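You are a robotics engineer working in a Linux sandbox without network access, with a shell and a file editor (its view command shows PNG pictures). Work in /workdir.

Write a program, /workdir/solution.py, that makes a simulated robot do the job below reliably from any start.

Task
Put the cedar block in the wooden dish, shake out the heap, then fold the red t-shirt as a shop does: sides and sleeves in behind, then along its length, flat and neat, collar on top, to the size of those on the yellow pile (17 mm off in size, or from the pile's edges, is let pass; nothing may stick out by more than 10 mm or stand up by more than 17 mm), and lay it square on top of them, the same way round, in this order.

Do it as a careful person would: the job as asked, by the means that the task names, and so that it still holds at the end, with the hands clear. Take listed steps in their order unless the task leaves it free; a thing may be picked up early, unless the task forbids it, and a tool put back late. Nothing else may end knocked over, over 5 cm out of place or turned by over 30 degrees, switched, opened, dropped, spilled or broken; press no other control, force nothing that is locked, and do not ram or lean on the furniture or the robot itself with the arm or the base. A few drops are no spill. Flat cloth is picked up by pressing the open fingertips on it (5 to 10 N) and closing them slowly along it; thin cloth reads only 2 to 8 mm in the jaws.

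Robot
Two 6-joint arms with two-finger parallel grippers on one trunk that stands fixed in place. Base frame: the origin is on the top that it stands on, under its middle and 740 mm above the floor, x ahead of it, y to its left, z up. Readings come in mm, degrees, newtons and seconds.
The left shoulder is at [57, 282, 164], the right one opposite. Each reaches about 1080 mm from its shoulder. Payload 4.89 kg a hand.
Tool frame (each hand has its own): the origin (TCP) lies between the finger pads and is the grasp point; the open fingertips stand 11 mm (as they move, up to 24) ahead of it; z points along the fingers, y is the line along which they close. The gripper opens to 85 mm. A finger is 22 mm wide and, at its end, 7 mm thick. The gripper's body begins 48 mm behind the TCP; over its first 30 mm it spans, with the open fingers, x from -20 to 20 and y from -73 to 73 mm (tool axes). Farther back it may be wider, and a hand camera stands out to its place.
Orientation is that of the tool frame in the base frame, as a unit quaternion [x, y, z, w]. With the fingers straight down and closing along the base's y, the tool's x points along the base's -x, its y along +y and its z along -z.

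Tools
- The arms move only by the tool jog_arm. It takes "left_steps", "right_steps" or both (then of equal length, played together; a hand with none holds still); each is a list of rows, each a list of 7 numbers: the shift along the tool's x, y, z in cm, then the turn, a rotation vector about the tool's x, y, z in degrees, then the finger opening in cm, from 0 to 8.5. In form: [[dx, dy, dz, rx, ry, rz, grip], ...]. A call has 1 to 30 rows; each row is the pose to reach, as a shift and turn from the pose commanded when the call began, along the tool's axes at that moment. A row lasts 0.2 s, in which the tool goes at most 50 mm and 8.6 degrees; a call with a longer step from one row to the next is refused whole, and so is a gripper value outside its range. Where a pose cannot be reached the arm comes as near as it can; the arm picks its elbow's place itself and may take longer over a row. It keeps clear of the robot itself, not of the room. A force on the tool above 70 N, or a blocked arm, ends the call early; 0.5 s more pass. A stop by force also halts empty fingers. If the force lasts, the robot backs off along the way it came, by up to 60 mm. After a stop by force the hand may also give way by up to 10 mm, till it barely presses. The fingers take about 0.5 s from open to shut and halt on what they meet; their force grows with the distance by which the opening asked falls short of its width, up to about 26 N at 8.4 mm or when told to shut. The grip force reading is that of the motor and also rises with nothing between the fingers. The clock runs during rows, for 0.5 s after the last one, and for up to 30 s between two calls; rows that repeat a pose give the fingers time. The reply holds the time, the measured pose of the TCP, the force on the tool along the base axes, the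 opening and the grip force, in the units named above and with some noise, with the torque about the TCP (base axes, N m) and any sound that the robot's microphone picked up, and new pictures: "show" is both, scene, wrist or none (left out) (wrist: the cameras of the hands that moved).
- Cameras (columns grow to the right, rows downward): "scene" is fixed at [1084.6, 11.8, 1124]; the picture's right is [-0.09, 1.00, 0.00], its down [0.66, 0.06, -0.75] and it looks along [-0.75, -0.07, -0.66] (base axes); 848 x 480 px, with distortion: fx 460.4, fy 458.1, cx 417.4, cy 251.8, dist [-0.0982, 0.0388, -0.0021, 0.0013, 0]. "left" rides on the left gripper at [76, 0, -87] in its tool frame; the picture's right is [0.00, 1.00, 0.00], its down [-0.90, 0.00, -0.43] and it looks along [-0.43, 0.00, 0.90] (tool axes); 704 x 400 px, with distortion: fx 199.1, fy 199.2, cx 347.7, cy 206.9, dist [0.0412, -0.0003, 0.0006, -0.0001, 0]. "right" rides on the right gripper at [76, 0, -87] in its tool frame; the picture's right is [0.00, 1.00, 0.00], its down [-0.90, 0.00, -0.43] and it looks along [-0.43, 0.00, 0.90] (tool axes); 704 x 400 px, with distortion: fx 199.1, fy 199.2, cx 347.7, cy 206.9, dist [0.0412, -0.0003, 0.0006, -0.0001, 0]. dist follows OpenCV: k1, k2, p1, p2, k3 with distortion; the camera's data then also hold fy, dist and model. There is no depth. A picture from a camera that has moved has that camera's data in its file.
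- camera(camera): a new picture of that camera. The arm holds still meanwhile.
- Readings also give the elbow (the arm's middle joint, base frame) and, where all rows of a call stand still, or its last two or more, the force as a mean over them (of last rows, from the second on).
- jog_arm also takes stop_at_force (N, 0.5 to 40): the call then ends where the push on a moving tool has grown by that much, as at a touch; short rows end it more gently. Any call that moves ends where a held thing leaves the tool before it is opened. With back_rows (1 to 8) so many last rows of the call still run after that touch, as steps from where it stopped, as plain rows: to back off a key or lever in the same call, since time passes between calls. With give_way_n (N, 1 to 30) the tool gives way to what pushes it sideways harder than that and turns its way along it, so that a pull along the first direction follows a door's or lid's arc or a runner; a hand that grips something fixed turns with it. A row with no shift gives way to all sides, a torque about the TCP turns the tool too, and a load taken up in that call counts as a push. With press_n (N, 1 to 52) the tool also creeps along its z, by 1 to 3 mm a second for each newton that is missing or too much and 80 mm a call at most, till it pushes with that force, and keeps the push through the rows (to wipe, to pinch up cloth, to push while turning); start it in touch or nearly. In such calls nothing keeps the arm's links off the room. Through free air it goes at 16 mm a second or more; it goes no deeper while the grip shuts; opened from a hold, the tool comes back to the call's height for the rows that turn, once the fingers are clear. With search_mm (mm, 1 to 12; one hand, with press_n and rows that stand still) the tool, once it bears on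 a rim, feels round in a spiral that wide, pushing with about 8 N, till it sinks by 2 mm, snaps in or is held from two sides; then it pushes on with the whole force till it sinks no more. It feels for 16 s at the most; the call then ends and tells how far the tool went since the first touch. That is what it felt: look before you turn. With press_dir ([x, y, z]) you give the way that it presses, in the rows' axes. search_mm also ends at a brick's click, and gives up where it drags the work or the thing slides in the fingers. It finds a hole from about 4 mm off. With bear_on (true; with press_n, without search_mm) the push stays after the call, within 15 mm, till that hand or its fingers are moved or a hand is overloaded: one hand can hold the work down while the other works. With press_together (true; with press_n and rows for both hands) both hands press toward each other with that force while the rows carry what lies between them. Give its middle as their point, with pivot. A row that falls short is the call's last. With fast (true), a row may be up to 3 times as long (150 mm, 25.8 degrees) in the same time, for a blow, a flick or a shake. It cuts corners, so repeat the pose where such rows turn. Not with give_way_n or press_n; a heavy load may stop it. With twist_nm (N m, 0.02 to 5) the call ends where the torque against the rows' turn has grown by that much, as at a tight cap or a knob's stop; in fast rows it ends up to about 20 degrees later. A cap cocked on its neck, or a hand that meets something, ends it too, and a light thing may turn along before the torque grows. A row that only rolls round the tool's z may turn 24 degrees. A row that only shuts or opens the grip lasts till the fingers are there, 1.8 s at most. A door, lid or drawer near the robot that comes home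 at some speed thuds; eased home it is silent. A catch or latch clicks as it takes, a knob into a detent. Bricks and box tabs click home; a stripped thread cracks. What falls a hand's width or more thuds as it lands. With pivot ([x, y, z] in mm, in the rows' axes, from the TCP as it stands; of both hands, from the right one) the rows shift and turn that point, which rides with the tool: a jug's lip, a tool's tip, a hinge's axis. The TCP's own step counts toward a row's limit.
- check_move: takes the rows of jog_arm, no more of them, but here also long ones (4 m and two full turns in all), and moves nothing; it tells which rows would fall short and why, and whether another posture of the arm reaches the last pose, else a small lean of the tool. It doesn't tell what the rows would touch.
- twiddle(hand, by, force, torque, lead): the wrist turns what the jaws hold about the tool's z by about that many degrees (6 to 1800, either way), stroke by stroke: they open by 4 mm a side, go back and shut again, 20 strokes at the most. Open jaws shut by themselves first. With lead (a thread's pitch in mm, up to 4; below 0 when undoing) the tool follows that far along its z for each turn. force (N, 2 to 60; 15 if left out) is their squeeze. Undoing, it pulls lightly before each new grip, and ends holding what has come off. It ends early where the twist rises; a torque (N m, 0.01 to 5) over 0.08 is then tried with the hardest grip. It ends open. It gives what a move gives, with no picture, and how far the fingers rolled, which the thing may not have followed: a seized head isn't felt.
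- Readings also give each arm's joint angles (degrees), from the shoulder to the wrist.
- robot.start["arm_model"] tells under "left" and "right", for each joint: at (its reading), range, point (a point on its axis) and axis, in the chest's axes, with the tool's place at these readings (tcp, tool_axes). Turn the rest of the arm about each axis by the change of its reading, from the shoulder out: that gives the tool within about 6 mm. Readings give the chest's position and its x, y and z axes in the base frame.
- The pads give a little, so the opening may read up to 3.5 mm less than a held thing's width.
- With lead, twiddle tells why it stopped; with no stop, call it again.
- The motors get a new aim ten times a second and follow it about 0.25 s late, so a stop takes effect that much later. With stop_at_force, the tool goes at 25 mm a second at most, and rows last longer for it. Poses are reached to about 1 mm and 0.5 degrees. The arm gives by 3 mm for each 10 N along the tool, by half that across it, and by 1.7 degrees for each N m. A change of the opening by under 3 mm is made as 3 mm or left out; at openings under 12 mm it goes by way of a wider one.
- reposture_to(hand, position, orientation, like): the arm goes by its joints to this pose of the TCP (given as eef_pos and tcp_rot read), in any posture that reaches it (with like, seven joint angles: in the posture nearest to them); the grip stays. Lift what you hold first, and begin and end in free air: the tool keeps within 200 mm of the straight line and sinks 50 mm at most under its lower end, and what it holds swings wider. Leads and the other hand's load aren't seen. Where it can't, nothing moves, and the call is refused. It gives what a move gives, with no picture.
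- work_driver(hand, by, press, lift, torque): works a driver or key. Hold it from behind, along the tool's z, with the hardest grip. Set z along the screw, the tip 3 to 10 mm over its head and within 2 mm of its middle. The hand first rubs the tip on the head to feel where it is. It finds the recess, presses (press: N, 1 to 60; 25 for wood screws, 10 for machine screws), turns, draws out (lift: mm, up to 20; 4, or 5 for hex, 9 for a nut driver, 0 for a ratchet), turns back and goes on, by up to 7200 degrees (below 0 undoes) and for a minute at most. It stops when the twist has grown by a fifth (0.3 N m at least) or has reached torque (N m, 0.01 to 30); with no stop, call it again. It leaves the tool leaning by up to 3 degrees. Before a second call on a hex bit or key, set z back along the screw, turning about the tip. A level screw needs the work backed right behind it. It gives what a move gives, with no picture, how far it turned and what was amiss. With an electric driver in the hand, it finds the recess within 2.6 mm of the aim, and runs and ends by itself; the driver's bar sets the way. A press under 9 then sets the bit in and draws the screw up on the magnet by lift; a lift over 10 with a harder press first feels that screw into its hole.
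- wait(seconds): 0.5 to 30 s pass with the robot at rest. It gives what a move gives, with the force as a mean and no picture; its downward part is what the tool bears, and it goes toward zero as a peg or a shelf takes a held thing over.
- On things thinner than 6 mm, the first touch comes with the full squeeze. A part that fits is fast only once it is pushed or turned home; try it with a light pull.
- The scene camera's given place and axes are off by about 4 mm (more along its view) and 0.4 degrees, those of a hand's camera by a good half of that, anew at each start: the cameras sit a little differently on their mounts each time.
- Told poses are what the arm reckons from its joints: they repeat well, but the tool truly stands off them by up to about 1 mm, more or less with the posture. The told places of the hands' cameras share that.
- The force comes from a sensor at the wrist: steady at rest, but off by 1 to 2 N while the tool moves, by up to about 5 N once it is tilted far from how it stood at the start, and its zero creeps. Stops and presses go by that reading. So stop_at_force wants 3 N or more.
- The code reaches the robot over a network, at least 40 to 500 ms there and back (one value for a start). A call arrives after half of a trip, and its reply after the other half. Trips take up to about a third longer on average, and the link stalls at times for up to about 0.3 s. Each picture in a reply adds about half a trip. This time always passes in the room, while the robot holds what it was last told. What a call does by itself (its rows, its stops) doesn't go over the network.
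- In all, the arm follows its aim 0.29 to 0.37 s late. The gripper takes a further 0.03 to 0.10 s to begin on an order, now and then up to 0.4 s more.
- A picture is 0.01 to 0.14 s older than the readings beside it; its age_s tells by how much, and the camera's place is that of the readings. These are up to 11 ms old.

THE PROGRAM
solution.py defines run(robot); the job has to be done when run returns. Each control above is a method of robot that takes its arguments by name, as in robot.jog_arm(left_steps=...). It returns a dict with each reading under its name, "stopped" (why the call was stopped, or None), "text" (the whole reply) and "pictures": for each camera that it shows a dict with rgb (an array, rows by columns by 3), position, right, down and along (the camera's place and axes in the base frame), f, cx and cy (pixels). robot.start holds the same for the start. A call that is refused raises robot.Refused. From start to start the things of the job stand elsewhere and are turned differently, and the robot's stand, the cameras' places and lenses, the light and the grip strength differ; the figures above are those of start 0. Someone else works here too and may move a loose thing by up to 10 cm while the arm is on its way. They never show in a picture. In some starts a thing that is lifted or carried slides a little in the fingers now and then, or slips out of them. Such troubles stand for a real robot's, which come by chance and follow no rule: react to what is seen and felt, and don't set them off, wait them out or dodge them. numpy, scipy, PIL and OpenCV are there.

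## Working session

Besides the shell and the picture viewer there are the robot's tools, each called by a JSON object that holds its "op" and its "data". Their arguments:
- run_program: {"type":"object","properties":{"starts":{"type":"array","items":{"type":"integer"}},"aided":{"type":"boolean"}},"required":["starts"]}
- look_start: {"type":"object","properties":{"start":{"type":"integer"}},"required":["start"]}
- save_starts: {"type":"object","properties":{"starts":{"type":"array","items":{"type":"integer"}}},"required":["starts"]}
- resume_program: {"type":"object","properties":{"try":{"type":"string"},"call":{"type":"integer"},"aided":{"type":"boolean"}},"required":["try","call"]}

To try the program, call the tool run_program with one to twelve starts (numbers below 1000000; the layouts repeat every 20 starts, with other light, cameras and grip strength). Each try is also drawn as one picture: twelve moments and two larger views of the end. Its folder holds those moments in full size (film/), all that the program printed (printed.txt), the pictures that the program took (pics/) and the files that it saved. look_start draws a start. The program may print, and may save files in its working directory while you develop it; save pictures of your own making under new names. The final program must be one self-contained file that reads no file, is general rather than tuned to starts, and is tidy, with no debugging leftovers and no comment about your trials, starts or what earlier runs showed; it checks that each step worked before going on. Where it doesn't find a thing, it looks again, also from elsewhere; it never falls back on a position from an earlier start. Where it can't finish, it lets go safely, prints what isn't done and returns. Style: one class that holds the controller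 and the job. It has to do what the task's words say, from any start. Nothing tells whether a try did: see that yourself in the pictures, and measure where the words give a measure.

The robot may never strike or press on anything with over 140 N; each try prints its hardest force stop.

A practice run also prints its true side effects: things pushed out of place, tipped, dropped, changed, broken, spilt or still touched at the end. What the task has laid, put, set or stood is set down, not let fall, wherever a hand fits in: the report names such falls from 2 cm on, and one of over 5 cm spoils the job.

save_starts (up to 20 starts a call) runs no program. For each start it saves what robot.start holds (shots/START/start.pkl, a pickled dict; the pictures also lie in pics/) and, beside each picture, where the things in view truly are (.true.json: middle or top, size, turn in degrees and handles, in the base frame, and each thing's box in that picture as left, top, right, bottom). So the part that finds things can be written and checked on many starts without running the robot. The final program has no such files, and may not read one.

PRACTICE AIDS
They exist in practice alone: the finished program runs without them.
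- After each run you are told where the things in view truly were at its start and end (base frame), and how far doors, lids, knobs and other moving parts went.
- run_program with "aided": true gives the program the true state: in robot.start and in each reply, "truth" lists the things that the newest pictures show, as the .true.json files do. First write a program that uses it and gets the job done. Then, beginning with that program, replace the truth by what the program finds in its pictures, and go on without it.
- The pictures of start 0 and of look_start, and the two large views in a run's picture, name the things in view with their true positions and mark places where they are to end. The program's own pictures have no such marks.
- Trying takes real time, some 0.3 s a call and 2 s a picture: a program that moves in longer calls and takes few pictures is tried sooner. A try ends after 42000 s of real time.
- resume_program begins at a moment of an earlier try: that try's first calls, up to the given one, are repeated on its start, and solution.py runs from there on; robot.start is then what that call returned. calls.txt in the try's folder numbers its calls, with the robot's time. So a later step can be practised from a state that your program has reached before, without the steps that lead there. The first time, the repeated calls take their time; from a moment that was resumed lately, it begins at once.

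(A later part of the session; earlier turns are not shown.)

View /workdir/pics/o.png

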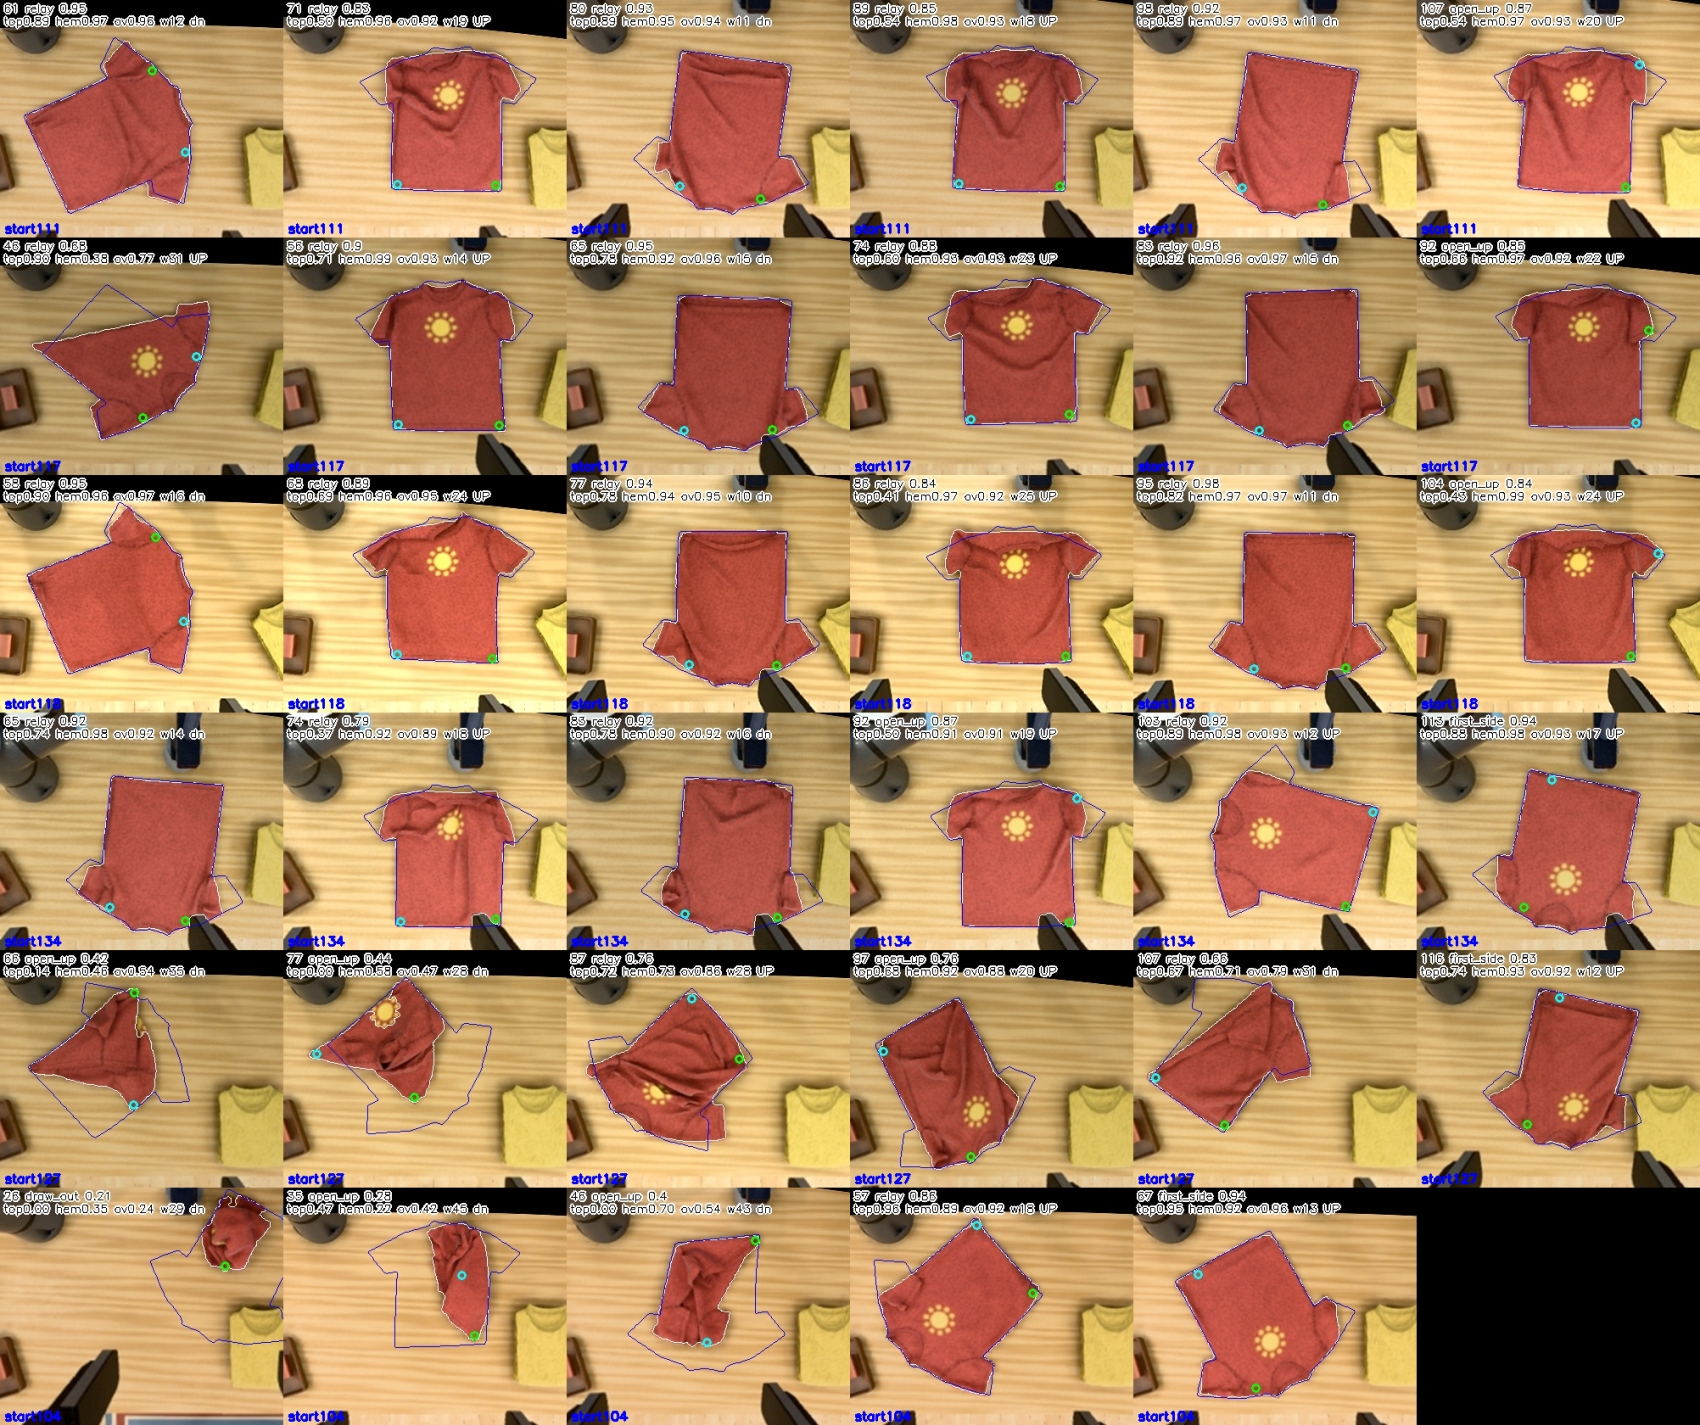

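```bash
cd /workdir; wc -l src/*; cat src/c_job.py | sed -n 1,420p
```

```text
  246 src/a_head.py
  292 src/b_see.py
  755 src/c_job.py
    4 src/z_run.py
 1297 total


# ---------------------------------------------------------------------------- the job

PARKED = {"left": pose((520, 420), 280, 0, 85), "right": pose((470, -300), 280, 0, 85)}
ASIDE = {"left": pose((520, 570), 280, 0, 85), "right": pose((480, -520), 280, 0, 85)}
PILE_SIZE, PILE_TOP = vec(229, 189), 42
DISH_SIZE, DISH_FLOOR = vec(160, 110), 6
BLOCK_SIZE, BLOCK_HEIGHT = vec(65, 35), 18
FOLDED_LENGTH = 240
# Ways to let go, as rows of (shift, opening): on the spot, stroking a pinched rim flat, and off a fold.
LET_GO = ((0, 20), (0, 20), (8, 20))
STROKE = ((4, 20), (8, 20), (17, 20), (25, 20), (34, 20), (42, 20))
OFF_FOLD = ((4, 14), (9, 24), (14, 34), (14, 34), (18, 34))


def other(hand):
    return HANDS[hand == "left"]


def either_way(*pairs):
    """Pairs of places for the left and the right hand, or the other way about."""
    return [np.array(pairs, float), np.array(pairs, float)[:, ::-1]]


class ShirtFolder:
    def __init__(self, robot):
        self.robot = robot
        self.reply = robot.start
        self.at = {hand: self.measured(hand) for hand in HANDS}
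        self.edge = 650.0
        self.pile = self.dish = self.work = None
        self.holding = ()
        self.ends = []
        self.tried = []
        self.setbacks = 0
        self.luck = np.random.default_rng(0)

    # ------------------------------------------------------------------------ moving

    def measured(self, hand):
        axes = Rotation.from_quat(self.reply[hand + "_tcp_rot"]).as_matrix()
        lean = -unit(axes[:2, 2]) * np.degrees(np.arccos(np.clip(-axes[2, 2], -1, 1)))
        joints = self.reply[hand + "_joint angles"]
        rough = (joints[0] - joints[6]) * (1 if hand == "right" else -1)
        yaw = rough + wrap(bearing(-(tilting(lean).T @ axes)[:2, 0]) - rough)
        opening = min(self.opening(hand), 85) * (self.opening(hand) > 12)
        return np.r_[self.reply[hand + "_eef_pos"] + fingertips(axes, opening), yaw, lean, opening]

    def opening(self, hand):
        return self.reply[hand + "_opening"]

    def plan(self, goals, step=45, exact=""):
        """Rows through each hand's list of poses, and the least clearance on the way.

        The wrists lean as they need to, except where exact says: at the "end" or in "all" rows.
        """
        count = max(len(poses) for poses in goals.values())
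        corners = {hand: np.array(([self.at[hand]] + list(goals.get(hand, [self.at[hand]] * count)))) for hand in HANDS}
        counts = np.maximum(*(rows_needed(corners[hand], step, 7.5) for hand in HANDS))
        paths = {hand: spread(corners[hand], counts) for hand in HANDS}
        for hand in goals:
            paths[hand][1:, 6] = np.repeat(corners[hand][1:, 6], counts)
        fixed = np.zeros(counts.sum() + 1, bool)
        fixed[[0, -1]] = True, exact == "end"
        for hand in goals:
            if exact != "all" and pair_room(paths, self.edge)[~fixed].min(initial=99) < 12:
                others = arm_shape(other(hand), paths[other(hand)])[0]
                paths[hand] = best_leans(hand, paths[hand], fixed, others, self.edge)
        counts = np.maximum(*(rows_needed(paths[hand], max(step + 1, 47), 8) for hand in HANDS))
        paths = {hand: spread(paths[hand], counts) for hand in HANDS}
        rooms = pair_room(paths, self.edge)
        room = rooms.min() - min(rooms[0], 0)
        if room < -2 and step > 20 and exact != "all":
            return self.plan(goals, 16, exact)
        return {hand: paths[hand][1:] for hand in goals}, room

    def play(self, paths, room, **options):
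        """Send planned rows to the arms. Tells whether they ended at a touch that was asked for."""
        if room < -6:
            raise RuntimeError("the arms have no room for a move")
        count = max(len(path) for path in paths.values())
        most = 29 if max(np.ptp(path[:, 3]) for path in paths.values()) < 140 else 18
        for rows in np.array_split(np.arange(count), -(-count // most)):
            steps = {}
            for hand, path in paths.items():
                begin = self.at[hand] if hand in self.holding else self.measured(hand)
                tcp, axes = tool_frames(np.vstack([begin, path[rows]]))
                turns = Rotation.from_matrix(axes[0].T @ axes[1:]).as_rotvec(degrees=True)
                steps[hand + "_steps"] = np.column_stack([(tcp[1:] - tcp[0]) @ axes[0] / 10, turns, path[rows, 6] / 10])
            pace = 3 if options.get("fast") else 1
            if any(length(step[0, :3]) > 4.9 * pace or length(step[0, 3:6]) > 8.4 * pace for step in steps.values()):
                steps = {name: np.vstack([step[0] * ([0.5] * 6 + [1]), step]) for name, step in steps.items()}
            try:
                self.reply = self.robot.jog_arm(**{name: step.tolist() for name, step in steps.items()}, **options)
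            except self.robot.Refused as refusal:
                raise RuntimeError(str(refusal)) from refusal
            short = False
            for hand, path in paths.items():
                self.at[hand] = path[rows[-1]]
                behind = length(tool_frames(path[rows[-1:]])[0][0] - self.reply[hand + "_eef_pos"]) > 15
                if self.reply["stopped"] or behind:
                    self.at[hand] = self.measured(hand)
                    self.at[hand][6] *= hand not in self.holding
                    short = True
            if self.reply["stopped"] and "stop_at_force" in options:
                return True
            if short:
                raise RuntimeError(self.reply["stopped"] or "an arm fell short of its pose")
        return False

    def move(self, goals, step=45, exact="", **options):
        return self.play(*self.plan(goals, step, exact), **options)

    def travel(self, goals, exact=""):
        """Rise, cross over and come down to a pose for each hand, the hands taking turns if they must."""
        up = {hand: changed(self.at[hand], max(125 - self.at[hand][2], 0)) for hand in goals}
        over = {hand: changed(goal, max(125 - goal[2], 0)) for hand, goal in goals.items()}
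        parked = {hand: changed(PARKED[hand], opening=goal[6]) for hand, goal in goals.items()}
        detours = [[]] + [[{**up, hand: over[hand]}] for hand in goals if len(goals) > 1] + [[parked]]
        detours += [[{**up, hand: parked[hand]}, {**over, hand: parked[hand]}] for hand in goals if len(goals) > 1]
        plans = []
        for detour in detours:
            stops = [self.at, up] + detour + [over, goals]
            stops = [b for a, b in zip(stops, stops[1:]) if any(abs(a[hand] - b[hand]).max() > 0.1 for hand in goals)]
            if not stops:
                return
            plans.append(self.plan({hand: [stop[hand] for stop in stops] for hand in goals}, exact=exact))
            if plans[-1][1] > 0:
                break
        self.play(*max(plans, key=lambda plan: plan[1]))

    def make_room(self):
        """Step the hands out of a tight place."""
        shifts = [vec(*(35 * heading(angle)), rise) for angle in range(0, 360, 45) for rise in (0, 20)] + [vec(0, 0, 0)]
        options = {hand: [changed(self.at[hand], shift[2], shift[:2]) for shift in shifts] for hand in HANDS}
        ends = {"left": np.repeat(options["left"], len(shifts), 0), "right": np.tile(options["right"], (len(shifts), 1))}
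        room = pair_room(ends, self.edge)
        if room[-1] < 12:
            self.play({hand: ends[hand][[room.argmax()]] for hand in HANDS}, 0)

    # ------------------------------------------------------------------------ looking

    def picture(self, hand):
        return self.robot.camera(camera=hand)["pictures"][hand]

    def look(self, hand, place, height):
        """A picture from so high above a place, with the other hand out of the way."""
        view = pose(place + vec(60, 0), height, 0, 85, (8, 0))
        clear = ASIDE if (place[1] > 0) == (hand == "right") and abs(place[1]) > 40 else PARKED
        with suppress(RuntimeError):
            self.travel({hand: view, other(hand): clear[other(hand)]})
        return self.picture(hand)

    def search(self, name, find, hand, place, height):
        """Look for a thing from above a place, then from other places."""
        for shift in ((0, 0, 0), (-70, 70, 40), (-70, -90, 40), (50, 0, 70)):
            found = find(self.look(hand, place + shift[:2], height + shift[2]))
            if found is not None:
                return found
        raise RuntimeError(f"the {name} is not to be seen")

    def on_table(self, picture, height):
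        colour, seen = plan_view(picture, height)
        return colour, seen, GRID[..., 0] < self.edge + 25

    def find_pile(self, picture):
        colour, seen, table = self.on_table(picture, PILE_TOP - 8)
        pile = best_box(is_yellow(colour) & table, seen, PILE_SIZE, 35)
        if pile is not None:
            ahead, aside = np.moveaxis(in_box(pile, GRID), -1, 0)
            near, far = (colour[..., 2][(abs(ahead - end) < 22) & (abs(aside) < 45)].std() for end in (72, -72))
            pile.angle += 180 * (far > near)
        return pile

    def find_dish(self, picture):
        colour, seen, table = self.on_table(picture, 20)
        return best_box((colour @ vec(-2, 1, 0.5) < -0.33) & table, seen, DISH_SIZE, 22)

    def find_block(self, picture):
        """The block, and the height of what it stands on: the pile, the dish or the top."""
        for floor in (PILE_TOP, DISH_FLOOR, 0):
            colour, seen, table = self.on_table(picture, floor + BLOCK_HEIGHT - 3)
            block = best_box((colour[..., 0] > 0.33) & table, seen, BLOCK_SIZE, 21)
            if block is not None:
                on_pile, in_dish = (within(box, block.middle) > 0 for box in (self.pile, self.dish))
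                block.floor = PILE_TOP * on_pile + DISH_FLOOR * in_dish
                if abs(block.floor - floor) < 10:
                    return block
        return None

    def find_cloth(self, picture, height=3):
        colour, seen, table = self.on_table(picture, height)
        found = patches(ndimage.binary_closing(is_red(colour) & seen & table, iterations=2), 9000)
        if not found:
            return None
        cloth = read_shirt(colour, found[0])
        cloth.middle, cloth.whole = GRID[cloth.mask].mean(0), in_view(cloth.mask, seen)
        return cloth

    def see_pile(self):
        self.pile = self.search("pile", self.find_pile, "left", self.pile.middle, 330)

    def see_work(self):
        """Look at the cloth that is being folded, from above where it was left."""
        for _ in range(2):
            on_pile = within(self.pile, self.work.middle) > 0
            hand, height, level = ("left", 330, PILE_TOP + 10) if on_pile else ("right", 380, 7)
            place = np.clip(self.work.middle, (230, -330), (520, 340))
            cloth = self.search("shirt", lambda picture: self.find_cloth(picture, level), hand, place, height)
            expected, self.work = self.work.middle, read_folds(cloth, self.work.angle)
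            if cloth.whole and length(self.work.middle - expected) < 90:
                break
        return self.work

    def see_shirt(self):
        """Look at the loose cloth; its depth map leaves out the places where it cannot be pinched."""
        cloth = self.search("shirt", self.find_cloth, "right", vec(self.edge - 270, -120), 470)
        if not cloth.whole:
            place = np.clip(cloth.middle + (30, 0), (170, -300), (520, 30))
            cloth = self.search("shirt", self.find_cloth, "right", place, 480)
        cloth.depth = cloth.depth - self.footing(GRID)[1]
        return cloth

    def survey(self):
        self.travel({"left": pose((500, 250), 420, 0, 85, (8, 0)), "right": pose((430, -300), 470, 0, 85, (6, 0))})
        first, from_left = self.picture("right"), self.picture("left")
        self.travel({"right": pose((540, -160), 470, 0, 85, (6, 0))})
        self.edge = front_edge(first, self.picture("right"))
        self.dish = self.find_dish(first) or self.search("dish", self.find_dish, "right", vec(self.edge - 170, -460), 350)
        self.pile = self.find_pile(from_left) or self.search("pile", self.find_pile, "left", vec(self.edge - 170, 230), 380)

    # ------------------------------------------------------------------------ the block

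    def one_hand_stance(self, hand, places, height, yaws, opening):
        """For each place, the hand's best pose there while the other is aside, and its cost."""
        pitches = vec(0, 12, -12, 24, -24, 34, -34)
        options = stance_options(places, height, np.tile(yaws, (len(places), 1)), pitches, opening)
        balls, room = arm_room(hand, options.reshape(-1, 7) + HALF_WAY_DOWN, self.edge)
        room = np.minimum(room, ball_gap(balls, arm_shape(other(hand), ASIDE[other(hand)][None])[0]) - ARM_GAP)
        cost = cramp(room).reshape(len(places), -1) + length(options[..., 4:6]) ** 2 / 40 + abs(options[..., 3]) / 90
        return options[np.arange(len(places)), cost.argmin(1)], cost.min(1)

    def grip_on(self, box, height, opening):
        yaws = wrap(2 * box.angle) / 2 + vec(0, 180, -180)
        return self.one_hand_stance("right", box.middle[None], height, yaws, opening)[0][0]

    def move_block(self):
        block = self.search("block", self.find_block, "right", self.pile.middle, 260)
        for _ in range(3):
            grip = self.grip_on(block, block.floor + 5, 60)
            self.travel({"left": ASIDE["left"], "right": changed(grip, 60)}, "end")
            before, block = block, self.find_block(self.picture("right")) or block
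            if length(block.middle - before.middle) < 15:
                break
        grip = self.grip_on(block, block.floor + 5, 60)
        self.travel({"right": changed(grip, 30)}, "end")
        self.move({"right": [grip]}, 12, "all", stop_at_force=8)
        self.move({"right": [changed(self.at["right"], opening=0)]}, exact="all")
        self.holding = ("right",)
        self.check_grip("block", 12)
        for _ in range(4):
            down = self.grip_on(self.dish, DISH_FLOOR, 0)
            self.travel({"right": changed(down, 120, 85 * heading(down[3]))})
            self.check_grip("block", 12)
            before, self.dish = self.dish, self.find_dish(self.picture("right")) or self.dish
            if length(self.dish.middle - before.middle) > 20:
                continue
            down = self.grip_on(self.dish, DISH_FLOOR, 0)
            self.move({"right": [changed(down, 70), changed(down, 30)]}, 30, "end")
            self.move({"right": [changed(down, -2)]}, 4, "all", stop_at_force=4)
            if self.at["right"][2] < DISH_FLOOR + 14:
                break
        self.release([(0, self.opening("right") + 14)] * 3)

    def see_block_in_dish(self):
        self.dish = self.search("dish", self.find_dish, "right", self.dish.middle, 240)
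        block = self.find_block(self.picture("right"))
        return block is not None and block.floor == DISH_FLOOR

    def clear_pile(self):
        for _ in range(5):
            try:
                self.move_block()
            except RuntimeError as trouble:
                self.recover(trouble, cloth=False)
            if self.see_block_in_dish():
                return
            with suppress(RuntimeError):
                self.see_pile()
        raise RuntimeError("the block does not stay in the dish")

    # ------------------------------------------------------------------------ holding cloth

    def check_grip(self, name="cloth", least=1.0):
        for hand in self.holding:
            if self.opening(hand) < least:
                raise RuntimeError(f"the {name} is not in the {hand} hand")

    def release(self, rows, way=(0, 0)):
        """Open the fingers row by row while shifting along a way, and rise in the last row."""
        rises = [0] * (len(rows) - 1) + [50]
        self.move({hand: [changed(self.at[hand], rise, shift * vec(*way), opening) for rise, (shift, opening) in zip(rises, rows)]
                   for hand in self.holding}, 30)
        self.holding = ()

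    def footing(self, places):
        """The height that fingers come down on at places, and a cost where they would meet a rim."""
        pile, dish = within(self.pile, places), within(self.dish, places)
        rim = (pile > -40) & (pile < 15) | (dish > -45) | (places[..., 0] > self.edge - 8)
        return PILE_TOP * (pile > 0), 1000 * rim

    def doubt(self, hand, places):
        """A cost for places where that hand has already pinched in vain since the cloth was last laid."""
        return 200 * sum(length(places - stance[hand][:2]) < 25 for stance in self.tried if hand in stance)

    def stance_for(self, pair, twists=(0, 30, -30), opening=32, floor=None, lean=(0, 0)):
        """Both hands' poses for a pinch at two places, and how awkward they are."""
        pair = np.array(pair, float)
        floors, rims = self.footing(pair) if floor is None else (floor, vec(0))
        stances, cost = best_stances(pair[None], 0.5, self.edge, twists, (0, 12, -12, 24, -24), opening, lean)
        stances[0, :, 2] += floors
        return dict(zip(HANDS, stances[0])), cost[0] + rims.sum() + sum(map(self.doubt, HANDS, pair))

    def pinch(self, stance, inward=(0, 0)):
        """Press the open fingertips on the cloth and close them along it, onto the inward one if given."""
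        self.tried.append(stance)
        self.travel({**ASIDE, **{hand: changed(goal, HOVER) for hand, goal in stance.items()}}, "end")
        closing = {}
        for hand, goal in stance.items():
            openings = [*np.linspace(goal[6], 13, round((goal[6] - 13) / 9) + 1), 0, 0]
            closing[hand] = [changed(goal, rise) for rise in (13, 8, 5, 3, 1, 0)]
            closing[hand] += [changed(goal, 0, vec(*inward) * (goal[6] - max(opening, 4)) / 2, opening) for opening in openings]
        self.move(closing, exact="all")
        self.holding = tuple(stance)
        self.check_grip()

    def hold(self):
        """The held edge: its middle (x, y, z), the bearing of the line between the hands, and its width."""
        pair = np.array([self.at[hand][:3] for hand in self.holding])
        if len(pair) == 1:
            return np.r_[pair[0], 90, 0]
        return np.r_[pair.mean(0), line_of(pair), length(pair[0, :2] - pair[1, :2])]

    def carried(self, stops):
        """The hands' poses that take the held edge through stops, given as hold() gives them."""
        now = self.hold()
        stops = np.vstack([now, stops])
        if len(self.holding) == 1:
            stops[:, 3:] = now[3:]
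        stops = spread(stops, np.maximum(np.ceil(abs(np.diff(stops[:, 3])) / 18), 1).astype(int))[1:]
        return {hand: [pose(stop[:2] + (0.5 if hand == "left" else -0.5) * stop[4] * heading(stop[3]), stop[2],
                            self.at[hand][3] + stop[3] - now[3]) for stop in stops] for hand in self.holding}

    def carry(self, stops, step=45, **options):
        self.move(self.carried(stops), step, **options)
        self.check_grip()

    def hang(self, height, width=None):
        """Lift the cloth clear over the middle of the top, pull it taut between two hands and shake it."""
        start = self.hold()
        aside = {("left",): -10, ("right",): -130}.get(self.holding, -100)
        hanging = vec(min(self.edge - 130, 450), aside, height, 90, width or start[4])
        self.carry([start + (0, 0, 70, 0, 0), (start + hanging) / 2 + (0, 0, 90, 0, 0), hanging])
        if len(self.holding) == 2 and not width:
            self.carry([np.r_[hanging[:4], 520]], 16, stop_at_force=3)
            hanging = self.hold() - (0, 0, 0, 0, 12)
        jerks = [(0, 0, 50), (0, 0, -35), (0, 0, -35), (40, 0, 50), (-30, 0, -35), (-30, 0, -35), (30, 0, 40)]
        self.carry([hanging] + [hanging + (*jerk, 0, 0) for jerk in jerks] + [hanging] * 4, 140, fast=True)

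    def plan_lay(self, outline, later, width):
        """Where to end a lay (best first), so that the cloth lies free and can be reached later.

        All is given as (out from the held edge, along it toward the left hand). A later task is a
        list of choices; a choice is a pair of places to pinch, and any pairs to carry them to.
        """
        taken = self.pile.mask | self.dish.mask | (GRID[..., 0] < 10)
        for foot, radius in (((-7, 0), 60), ((60, 420), 85), ((60, -420), 85)):
            taken = taken | (length(GRID - foot) < radius)
        free = depth_in(~taken)
        deep = outline[:, 0].max()
        points = np.vstack([along(np.vstack([outline, outline[0]]), 35), along(np.array([(0, 0), (deep, 0)]), 70)])
        ends = np.array([(0, width / 2), (0, -width / 2)])
        tasks = [([[ends + (share * (deep + 130), 0)]], share * deep + 7, np.inf) for share in (0, 1, 0.5, 0.2)]
        tasks[1:1] = [(choices, 0, most) for choices, most in later]

        def laid(lays, local):
            line = heading(lays[:, None, 2])
            return lays[:, None, :2] - leftward(line) * local[:, :1] + line * local[:, 1:]

        def awkward(lays, pairs, height):
            cost = 0
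            for index, pair in enumerate(pairs):
                places, pinching = laid(lays, np.array(pair, float)), height < 20 and not index
                pitches = (0, 24, -24) if pinching else (0, 22, -22, 44, -44)
                cost = cost + best_stances(places, height, self.edge, (0,), pitches)[1]
                lacking = np.maximum(45 - sample(free, places), places[..., 0] - self.edge + 25)
                cost = cost + (height < 20) * (np.maximum(lacking, 0) ** 2).sum(1) / 4
            return cost

        def best(lays):
            cost = self.luck.uniform(0, 4 * min(self.setbacks, 6), len(lays))
            for drag, weight, overhang in ((0, 1, 1), (70, 0.05, 0.01)):
                where = laid(lays, points + (drag, 0))
                cost += weight * (np.maximum(28 - sample(free, where), 0) ** 2).sum(1) / 25
                cost += overhang * (np.maximum(where[..., 0] - self.edge + 18, 0) ** 2).sum(1) / 25
            cost += (length(laid(lays, points).mean(1) - (self.edge - 280, -140)) / 100) ** 2
            for count, (choices, height, most) in enumerate(tasks):
                keep = np.argsort(cost)[:1200 // (count + 1)]
                lays, cost = lays[keep], cost[keep]
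                cost += np.minimum(np.min([awkward(lays, pairs, height) for pairs in choices], 0), most)
            return lays[np.argsort(cost)]

        def lattice(*axes):
            return np.stack(np.meshgrid(*axes), -1).reshape(-1, 3).astype(float)

        rough = best(lattice(np.arange(60, 620, 35), np.arange(-400, 200, 35), np.arange(-30, 211, 12)))
        fine = best(rough[0] + lattice(np.arange(-24, 25, 12), np.arange(-24, 25, 12), (-6, 0, 6)))
        return np.vstack([fine[:3], rough[:12]])
```

```bash
cd /workdir; cat src/c_job.py | sed -n 420,900p
```

```text
    def lay(self, outline, held=((0, 1), (0, -1)), later=(), parting=LET_GO):
        """Lower the hanging cloth while drawing it over the top, and let go.

        The outline, the held pair and the later tasks share one frame; gives where that frame comes to lie.
        """
        held = np.array(held, float)
        edge = frame(held.mean(0), bearing(held[0] - held[1]) - 90)
        outline, width = in_box(edge, outline), self.hold()[4]
        later = [([in_box(edge, np.array(pairs, float)) for pairs in choices], most) for choices, most in later]
        deep = outline[:, 0].max()
        for x, y, line in self.plan_lay(outline, later, max(width, 130)):
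            out = heading(line - 90)
            stops = [np.r_[(x, y) + out * far, height, line, width]
                     for far, height in ((deep + 130, deep + 25), (22, 20), (0, 7), (-parting[-1][0], 7))]
            if self.plan(self.carried(stops))[1] > 2:
                break
        else:
            raise RuntimeError("there is no room to lay the shirt down")
        self.carry([stops[0]] * 3, 35)
        self.carry(stops[1:3], 35)
        self.ends, self.tried = [self.at[hand][:2] for hand in self.holding], []
        self.release(parting, -out)
        return frame(from_box(frame(vec(x, y), line - 90), in_box(edge, vec(0, 0))), line - 90 - edge.angle)

    def set_down(self, cloth):
        """Bring what is still in the hands down onto the top."""
        if cloth and self.hold()[2] > 170:
            self.hang(490, self.hold()[4])
            self.lay(ROPE)
        else:
            self.move({hand: [changed(self.at[hand], 10 * cloth - self.at[hand][2])] for hand in self.holding},
                      12, stop_at_force=5)

    def recover(self, trouble, cloth=True):
        """Get free and put down whatever is still held after a step went wrong."""
        print("setback:", trouble)
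        self.setbacks += 1
        empty = [hand for hand in self.holding if self.opening(hand) < 1]
        self.holding = tuple(hand for hand in self.holding if hand not in empty)
        with suppress(RuntimeError):
            self.make_room()
        with suppress(RuntimeError):
            if empty:
                self.move({hand: [changed(self.at[hand], 30, opening=20)] for hand in empty})
                self.travel({hand: ASIDE[hand] for hand in empty})
        for gently in (cloth, False):
            with suppress(RuntimeError):
                if self.holding:
                    self.set_down(gently)
                    break
        with suppress(RuntimeError):
            if self.holding:
                self.release([(0, 24 if cloth else 60)] * 3)

    # ------------------------------------------------------------------------ shaking out

    def draw_out(self, shirt):
        """Pick the heap up by one of its tips, shake it and draw it out over the top."""
        corners = np.vstack([tips(shirt.mask), shirt.middle])
        places = np.array([inside(shirt.depth, corner, 12) for corner in corners])
        floors, liking = self.footing(places)
        liking = liking + length(corners - (self.edge - 250, -140)) / 15 - length(corners - shirt.middle) / 10
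        choices = []
        for hand, yaws in (("left", np.arange(-120, 31, 30)), ("right", np.arange(-30, 121, 30))):
            stances, cost = self.one_hand_stance(hand, places, 0.5, yaws, 44)
            cost += liking + self.doubt(hand, places) + self.luck.normal(0, 1.5, len(cost))
            choices.append((cost.min(), hand, changed(stances[cost.argmin()], floors[cost.argmin()])))
        _, hand, stance = min(choices, key=lambda choice: choice[0])
        self.ends = []
        self.pinch({hand: stance})
        self.hang(490)
        self.lay(ROPE, later=[(either_way([(12, 0), (420, 0)]), np.inf)])

    def open_up(self, shirt):
        """Take cloth that shows no known edge by an end that was held last and the tip farthest from there."""
        corners = np.vstack([tips(shirt.mask), shirt.middle])
        ends = [corners[length(corners - end).argmin()] for end in self.ends]
        if len(ends) == 1:
            far = corners[length(corners - ends[0]).argmax()]
        else:
            far = corners[abs((corners - ends[0]) @ leftward(unit(self.ends[1] - self.ends[0]))).argmax()]
        choices = []
        for end in ends:
            pair = [inside(shirt.depth, place, 12) for place in (end, far)]
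            bias = self.luck.uniform(0, 10) + 10 * max(220 - length(end - far), 0)
            choices += [(stance, cost + bias) for stance, cost in map(self.stance_for, (pair, pair[::-1]))]
        stance, cost = min(choices, key=lambda choice: choice[1])
        if cost > 900:
            return self.draw_out(shirt)
        self.ends = []
        self.pinch(stance)
        self.hang(470)
        half = self.hold()[4] / 2
        deep = np.clip(560 - half, 330, 430)
        self.lay(np.array([(0, half + 20), (deep, 150), (deep, -150), (0, -half - 20)]))

    def relay(self, shirt, last):
        """Take the shirt by its shoulders or its hem, shake it and lay it anew, face up where the hands can.

        The face that hangs toward the robot comes to lie underneath. The edge that was held last
        is not taken again. Gives the edge that it took, if there was a way.
        """
        choices = []
        for held, known, liking in ((BY_TOP, shirt.top > 0.7 and shirt.overlap > 0.72, 0),
                                    (BY_HEM, shirt.hem > 0.68 and shirt.overlap > 0.6, 15)):
            wanted = placed(shirt.fit, held)
            pair = [inside(shirt.depth, place, 13) for place in wanted]
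            liking += (length(pair - wanted).max() / 12) ** 4
            for turned in (False, True) if known and held is not last else ():
                stance, cost = self.stance_for(pair[::-1] if turned else pair)
                face_up = shirt.face_up != turned
                choices.append((cost + liking + 200 * (not face_up), stance, held, face_up))
        cost, stance, held, face_up = min(choices, key=lambda choice: choice[0], default=(np.inf,) * 4)
        if cost > 900:
            return None
        next_pair = BY_SIDE * FLIP if face_up else (BY_HEM if held is BY_TOP else BY_TOP)[::-1]
        self.pinch(stance)
        self.hang(440, np.clip(length(held[0] - held[1]), self.hold()[4] + 6, self.hold()[4] + 25))
        later = [([[next_pair]], np.inf)]
        if held is BY_HEM and face_up != shirt.face_up:
            self.lay(SHIRT, held, later + [([[held, held - (40, 0)]], np.inf)], STROKE)
        else:
            self.lay(SHIRT, held, later)
        return held

    def shake_out(self):
        """Work the cloth until it lies flat and face up; gives the stance for its first fold."""
        self.ends, held, relays = [], None, 0
        for _ in range(14):
            try:
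                shirt = self.see_shirt()
                if relays and shirt.face_up and shirt.flat:
                    stance, cost = self.stance_for(placed(shirt.fit, BY_SIDE * FLIP + ((0, 0), (0, 5))), (0, 20, -20))
                    if cost < 900:
                        return stance
                held = self.relay(shirt, None if shirt.flat else held) if relays < 5 else None
                relays = 0 if held is None else relays + 1
                if held is None:
                    (self.open_up if self.ends else self.draw_out)(shirt)
            except RuntimeError as trouble:
                self.recover(trouble)
        raise RuntimeError("the shirt does not come to lie flat")

    # ------------------------------------------------------------------------ folding

    def first_side(self, stance):
        """Lift the shirt along its first fold and lay it face down, with that side hanging in behind."""
        self.pinch(stance)
        self.hang(380, self.hold()[4] + 6)
        later = [(either_way([(410, 78), (410, -84)], [(-25, 78), (-25, -84)]), np.inf),
                 (either_way([(306, -216), (16, -128)], [(306, 40), (16, -48)]), np.inf),
                 ([[[(175, 68), (175, -68)]]], 150)]
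        laid = self.lay(ONE_SIDE_IN, BY_SIDE, later)
        self.work = frame(from_box(laid, (212, -40)), laid.angle)

    def fold_over(self, feet, targets, landing, flick=False):
        """Pinch an edge at two places, from its rim up to the feet, and turn it over onto the targets.

        With flick the outer fingers dip to scoop up several layers, and the turn is too quick for
        loose parts to fall out. The fingers then stroke the pinched rim flat as they leave.
        """
        way = unit((targets - feet).sum(0))
        places, choices = feet - way * 14, []
        for order in ([0, 1], [1, 0]):
            twist = wrap(2 * (bearing(way) + 90 - line_of(places[order]))) / 2
            stance, cost = self.stance_for(places[order], (twist,), floor=-1.5 * flick, lean=-5 * flick * way)
            cost += best_stances(targets[order][None], 8, self.edge, (twist,), (0, 22, -22, 44, -44))[1][0]
            choices.append((cost, stance, order))
        _, stance, order = min(choices, key=lambda choice: choice[0])
        self.pinch(stance, way)
        arcs = {}
        for hand, index in zip(HANDS, order):
            start = self.at[hand]
            chord = targets[index] - start[:2]
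            top = max(0.37 * length(chord), 28)
            arcs[hand] = [pose(start[:2] + chord * (1 - np.cos(np.pi * share)) / 2,
                               top * np.sin(np.pi * share) ** (1 + flick) + landing[index] * share ** 0.5,
                               start[3], 0, start[4:6] * (1 - share)) for share in np.linspace(0, 1, 19)[1:]]
        paths, room = self.plan(arcs)
        paths = {hand: np.vstack([path[::-3 if flick else -1][::-1], path[-1]]) for hand, path in paths.items()}
        self.play(paths, room, fast=flick)
        self.check_grip()
        self.release(STROKE, way)

    def second_side(self, work):
        """Turn the other side and its sleeve in, by the hem's corner and the cuff's tip."""
        points = in_box(work, work.outline)
        fold = work.size[1] / 2
        hem = np.median([span(work, 0, fold - v)[0] for v in range(30, 210, 15)])
        side = np.median([span(work, 1, hem + u)[0] for u in range(15, 65, 8)])
        cuff = points[(points @ vec(0.1, -1)).argmax()]
        feet = np.array([(hem + 16, side + 22), cuff + (0, 32)])
        targets = feet * FLIP + 2 * np.outer((max(fold - 178, side + 52), fold - 184), (0, 1))
        self.work = frame(from_box(work, (0, fold - 91)), work.angle)
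        self.fold_over(from_box(work, feet), from_box(work, targets), (9, 11))

    def collar_down(self, work):
        """Turn the upper half over onto the lower one, which brings the front and the collar on top."""
        low, high = (np.median([span(work, 1, u).mean() for u in stations])
                     for stations in ((-190, -175, -150), (130, 150, 170)))
        fold = work.size[0] / 2 - FOLDED_LENGTH
        feet = np.array([(span(work, 0, high + v)[1] - 27, high + v) for v in (76, -76)])
        targets = feet * -FLIP + (2 * fold, low - high)
        self.work = frame(from_box(work, (fold - FOLDED_LENGTH / 2 - 15, 0)), work.angle)
        self.fold_over(from_box(work, feet), from_box(work, targets), (16, 16), flick=True)

    # ------------------------------------------------------------------------ stacking

    def tow(self, work, goal):
        """Pull the packet by the middle of its fold toward a place where two hands can take it."""
        place = from_box(work, (span(work, 0, 0)[1] - 11, 0))
        way = goal - place
        choices = [self.one_hand_stance(hand, place[None], 1, vec(work.angle + turn), 30) + (hand,)
                   for hand, turn in (("right", -90), ("left", -90), ("left", -270))]
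        stances, _, hand = min(choices, key=lambda choice: choice[1][0])
        self.pinch({hand: stances[0]}, -heading(work.angle))
        turn = np.clip(wrap(bearing(way) - work.angle), -45, 45) * min(length(way) / 200, 1)
        self.work = frame(goal - 100 * heading(work.angle + turn), work.angle + turn)
        start = self.at[hand]
        self.move({hand: [pose(start[:2] + way * share, 14, start[3] + turn * share) for share in (0.1, 1)]}, 22)
        self.check_grip()
        self.release(OFF_FOLD, heading(self.work.angle))

    def stack(self, work):
        """Take the packet by its fold and draw it up onto the pile."""
        clear = within(self.pile, work.outline).max() < -15
        if clear:
            self.see_pile()
        goal = frame(self.pile.middle, self.pile.angle + 180)
        pair = np.array([(span(work, 0, v)[1] - 11, v) for v in (68, -68)])
        stance, cost = self.stance_for(from_box(work, pair), (0,), 30)
        end = frame(from_box(goal, pair.mean(0) - (7, 0)), goal.angle)
        if cost > 900:
            if not clear:
                raise RuntimeError("the folded shirt cannot be taken where it lies")
            return self.tow(work, from_box(end, (-170, -215)))
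        self.pinch(stance, -heading(work.angle))
        start = self.hold()
        line = start[3] + wrap(goal.angle - work.angle)
        routes = self.routes(np.r_[in_box(end, start[:2]), start[2], start[3] - line])
        routes = [[np.r_[from_box(end, stop[:2]), stop[2], line + stop[3], start[4]] for stop in route] for route in routes]
        stops = next((stops for stops in routes if self.plan(self.carried(stops), 20)[1] > 2), routes[0])
        try:
            self.carry(stops, 20)
        finally:
            self.work = frame(self.hold()[:2] - 103 * heading(self.hold()[3] - 90), self.hold()[3] - 90)
        self.release(OFF_FOLD, heading(goal.angle))

    @staticmethod
    def routes(start):
        """The hands' ways from a start onto the pile, back from their end: (along, to the left, height, turn).

        The packet's tail passes behind the pile, as far back as may be, and is in line before it climbs.
        """
        ramp = np.array([(-40, 2, 80, -3), (-14, 1, 63, -3), (0, 1, 53, -3)], float)
        for back, turn in ((300, 35), (285, 22), (260, 30), (245, 22), (225, 30), (205, 35)):
            swing = np.array([(-back, -150, 105, turn + 25), (-back, -30, 105, turn), (5 - back, 22, 105, turn / 3),
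                              (0.7 * (195 - back) - 195, 22, 95, -4)])
            swing[:, :2] += 165 * heading(swing[:, 3])
            swing = swing[swing[:, 1].argmax() if start[1] > swing[0, 1] - 60 else 0:]
            if start[1] < swing[0, 1] - 60:
                lifted = start + (swing[0] - start) * np.minimum(vec(45, 110) / length((swing[0] - start)[:2]), (0.4, 0.8))[:, None]
                lifted[:, 2] = 45, 85
                yield np.vstack([lifted, swing, ramp[ramp[:, 0] > swing[-1, 0] + 10]])
        yield np.vstack([start + (10, 0, 60, 0), ramp[1:]])

    def pat(self, work):
        """Pat the packet flat with the fingertips."""
        rows = [(u, v * (-1) ** k) for k, u in enumerate((-55, -15, 25, 70)) for v in (40, -40)]
        spots = [pose(place, PILE_TOP + 12, wrap(work.angle), 33) for place in from_box(work, rows)]
        self.travel({"left": changed(spots[0], 38)})
        self.move({"left": [changed(spot, rise) for spot in spots for rise in (38, 8, 0, 0, 38)]})

    def check_packet(self, leeway):
        """The packet has to be of the pile's size, lie square on it with its fold at the right end, and flat."""
        work = self.see_work()
        points = in_box(self.pile, work.outline)
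        off_edges = abs(np.array([points.max(0), -points.min(0)]) - PILE_SIZE / 2).max()
        sticking_out = -within(work, work.outline).min()
        if work.stage != "packet" or abs(work.size - PILE_SIZE).max() > leeway or sticking_out > leeway - 5:
            raise RuntimeError("the shirt has lost its shape")
        colour, seen, table = self.on_table(self.picture("left"), PILE_TOP)
        beside = -within(work, GRID)
        showing = patches(is_yellow(colour) & seen & table & (beside > leeway) & (beside < 120), 400)
        if off_edges > leeway + 1 or showing or abs(wrap(work.angle - self.pile.angle - 180)) > 6:
            raise RuntimeError("the shirt does not lie square on the pile")
        pictures = [self.look("left", work.middle + shift, 190) for shift in ((-70, -55), (-70, 55), (-10, 0))]
        heights = relief(pictures, work, PILE_TOP)
        if np.percentile(heights, 98) > np.median(heights) + leeway:
            raise RuntimeError("the shirt does not lie flat")

    def fold_and_stack(self):
        """Go by what the cloth looks like, step by step, until it lies on the pile."""
        self.first_side(self.shake_out())
        steps = {"one side in": self.second_side, "strip": self.collar_down, "packet": self.stack}
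        for _ in range(10):
            work = self.see_work()
            if work.stage is None:
                break
            if work.stage == "packet" and length(work.middle - self.pile.middle) < 40:
                return self.pat(work)
            try:
                steps[work.stage](work)
            except RuntimeError as trouble:
                self.recover(trouble)
        raise RuntimeError("a fold did not come out neatly")

    # ------------------------------------------------------------------------ the whole job

    def do_shirt(self):
        for leeway in (13, 14, 15, 15, 16):
            try:
                self.fold_and_stack()
                return self.check_packet(leeway)
            except RuntimeError as trouble:
                self.recover(trouble)
        raise RuntimeError("the shirt does not come to lie neatly")

    def run(self):
        to_do = ["the block is not in the dish", "the shirt is not folded and on the pile"]
        try:
            self.survey()
            self.clear_pile()
            to_do.pop(0)
            self.see_pile()
            self.do_shirt()
            to_do = ["the block is no longer in the dish"]
            if not self.see_block_in_dish():
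                self.clear_pile()
            to_do = []
        except RuntimeError as trouble:
            self.recover(trouble)
        with suppress(RuntimeError):
            self.travel(PARKED)
        print("not done: " + "; ".join(to_do) if to_do else "done")
```

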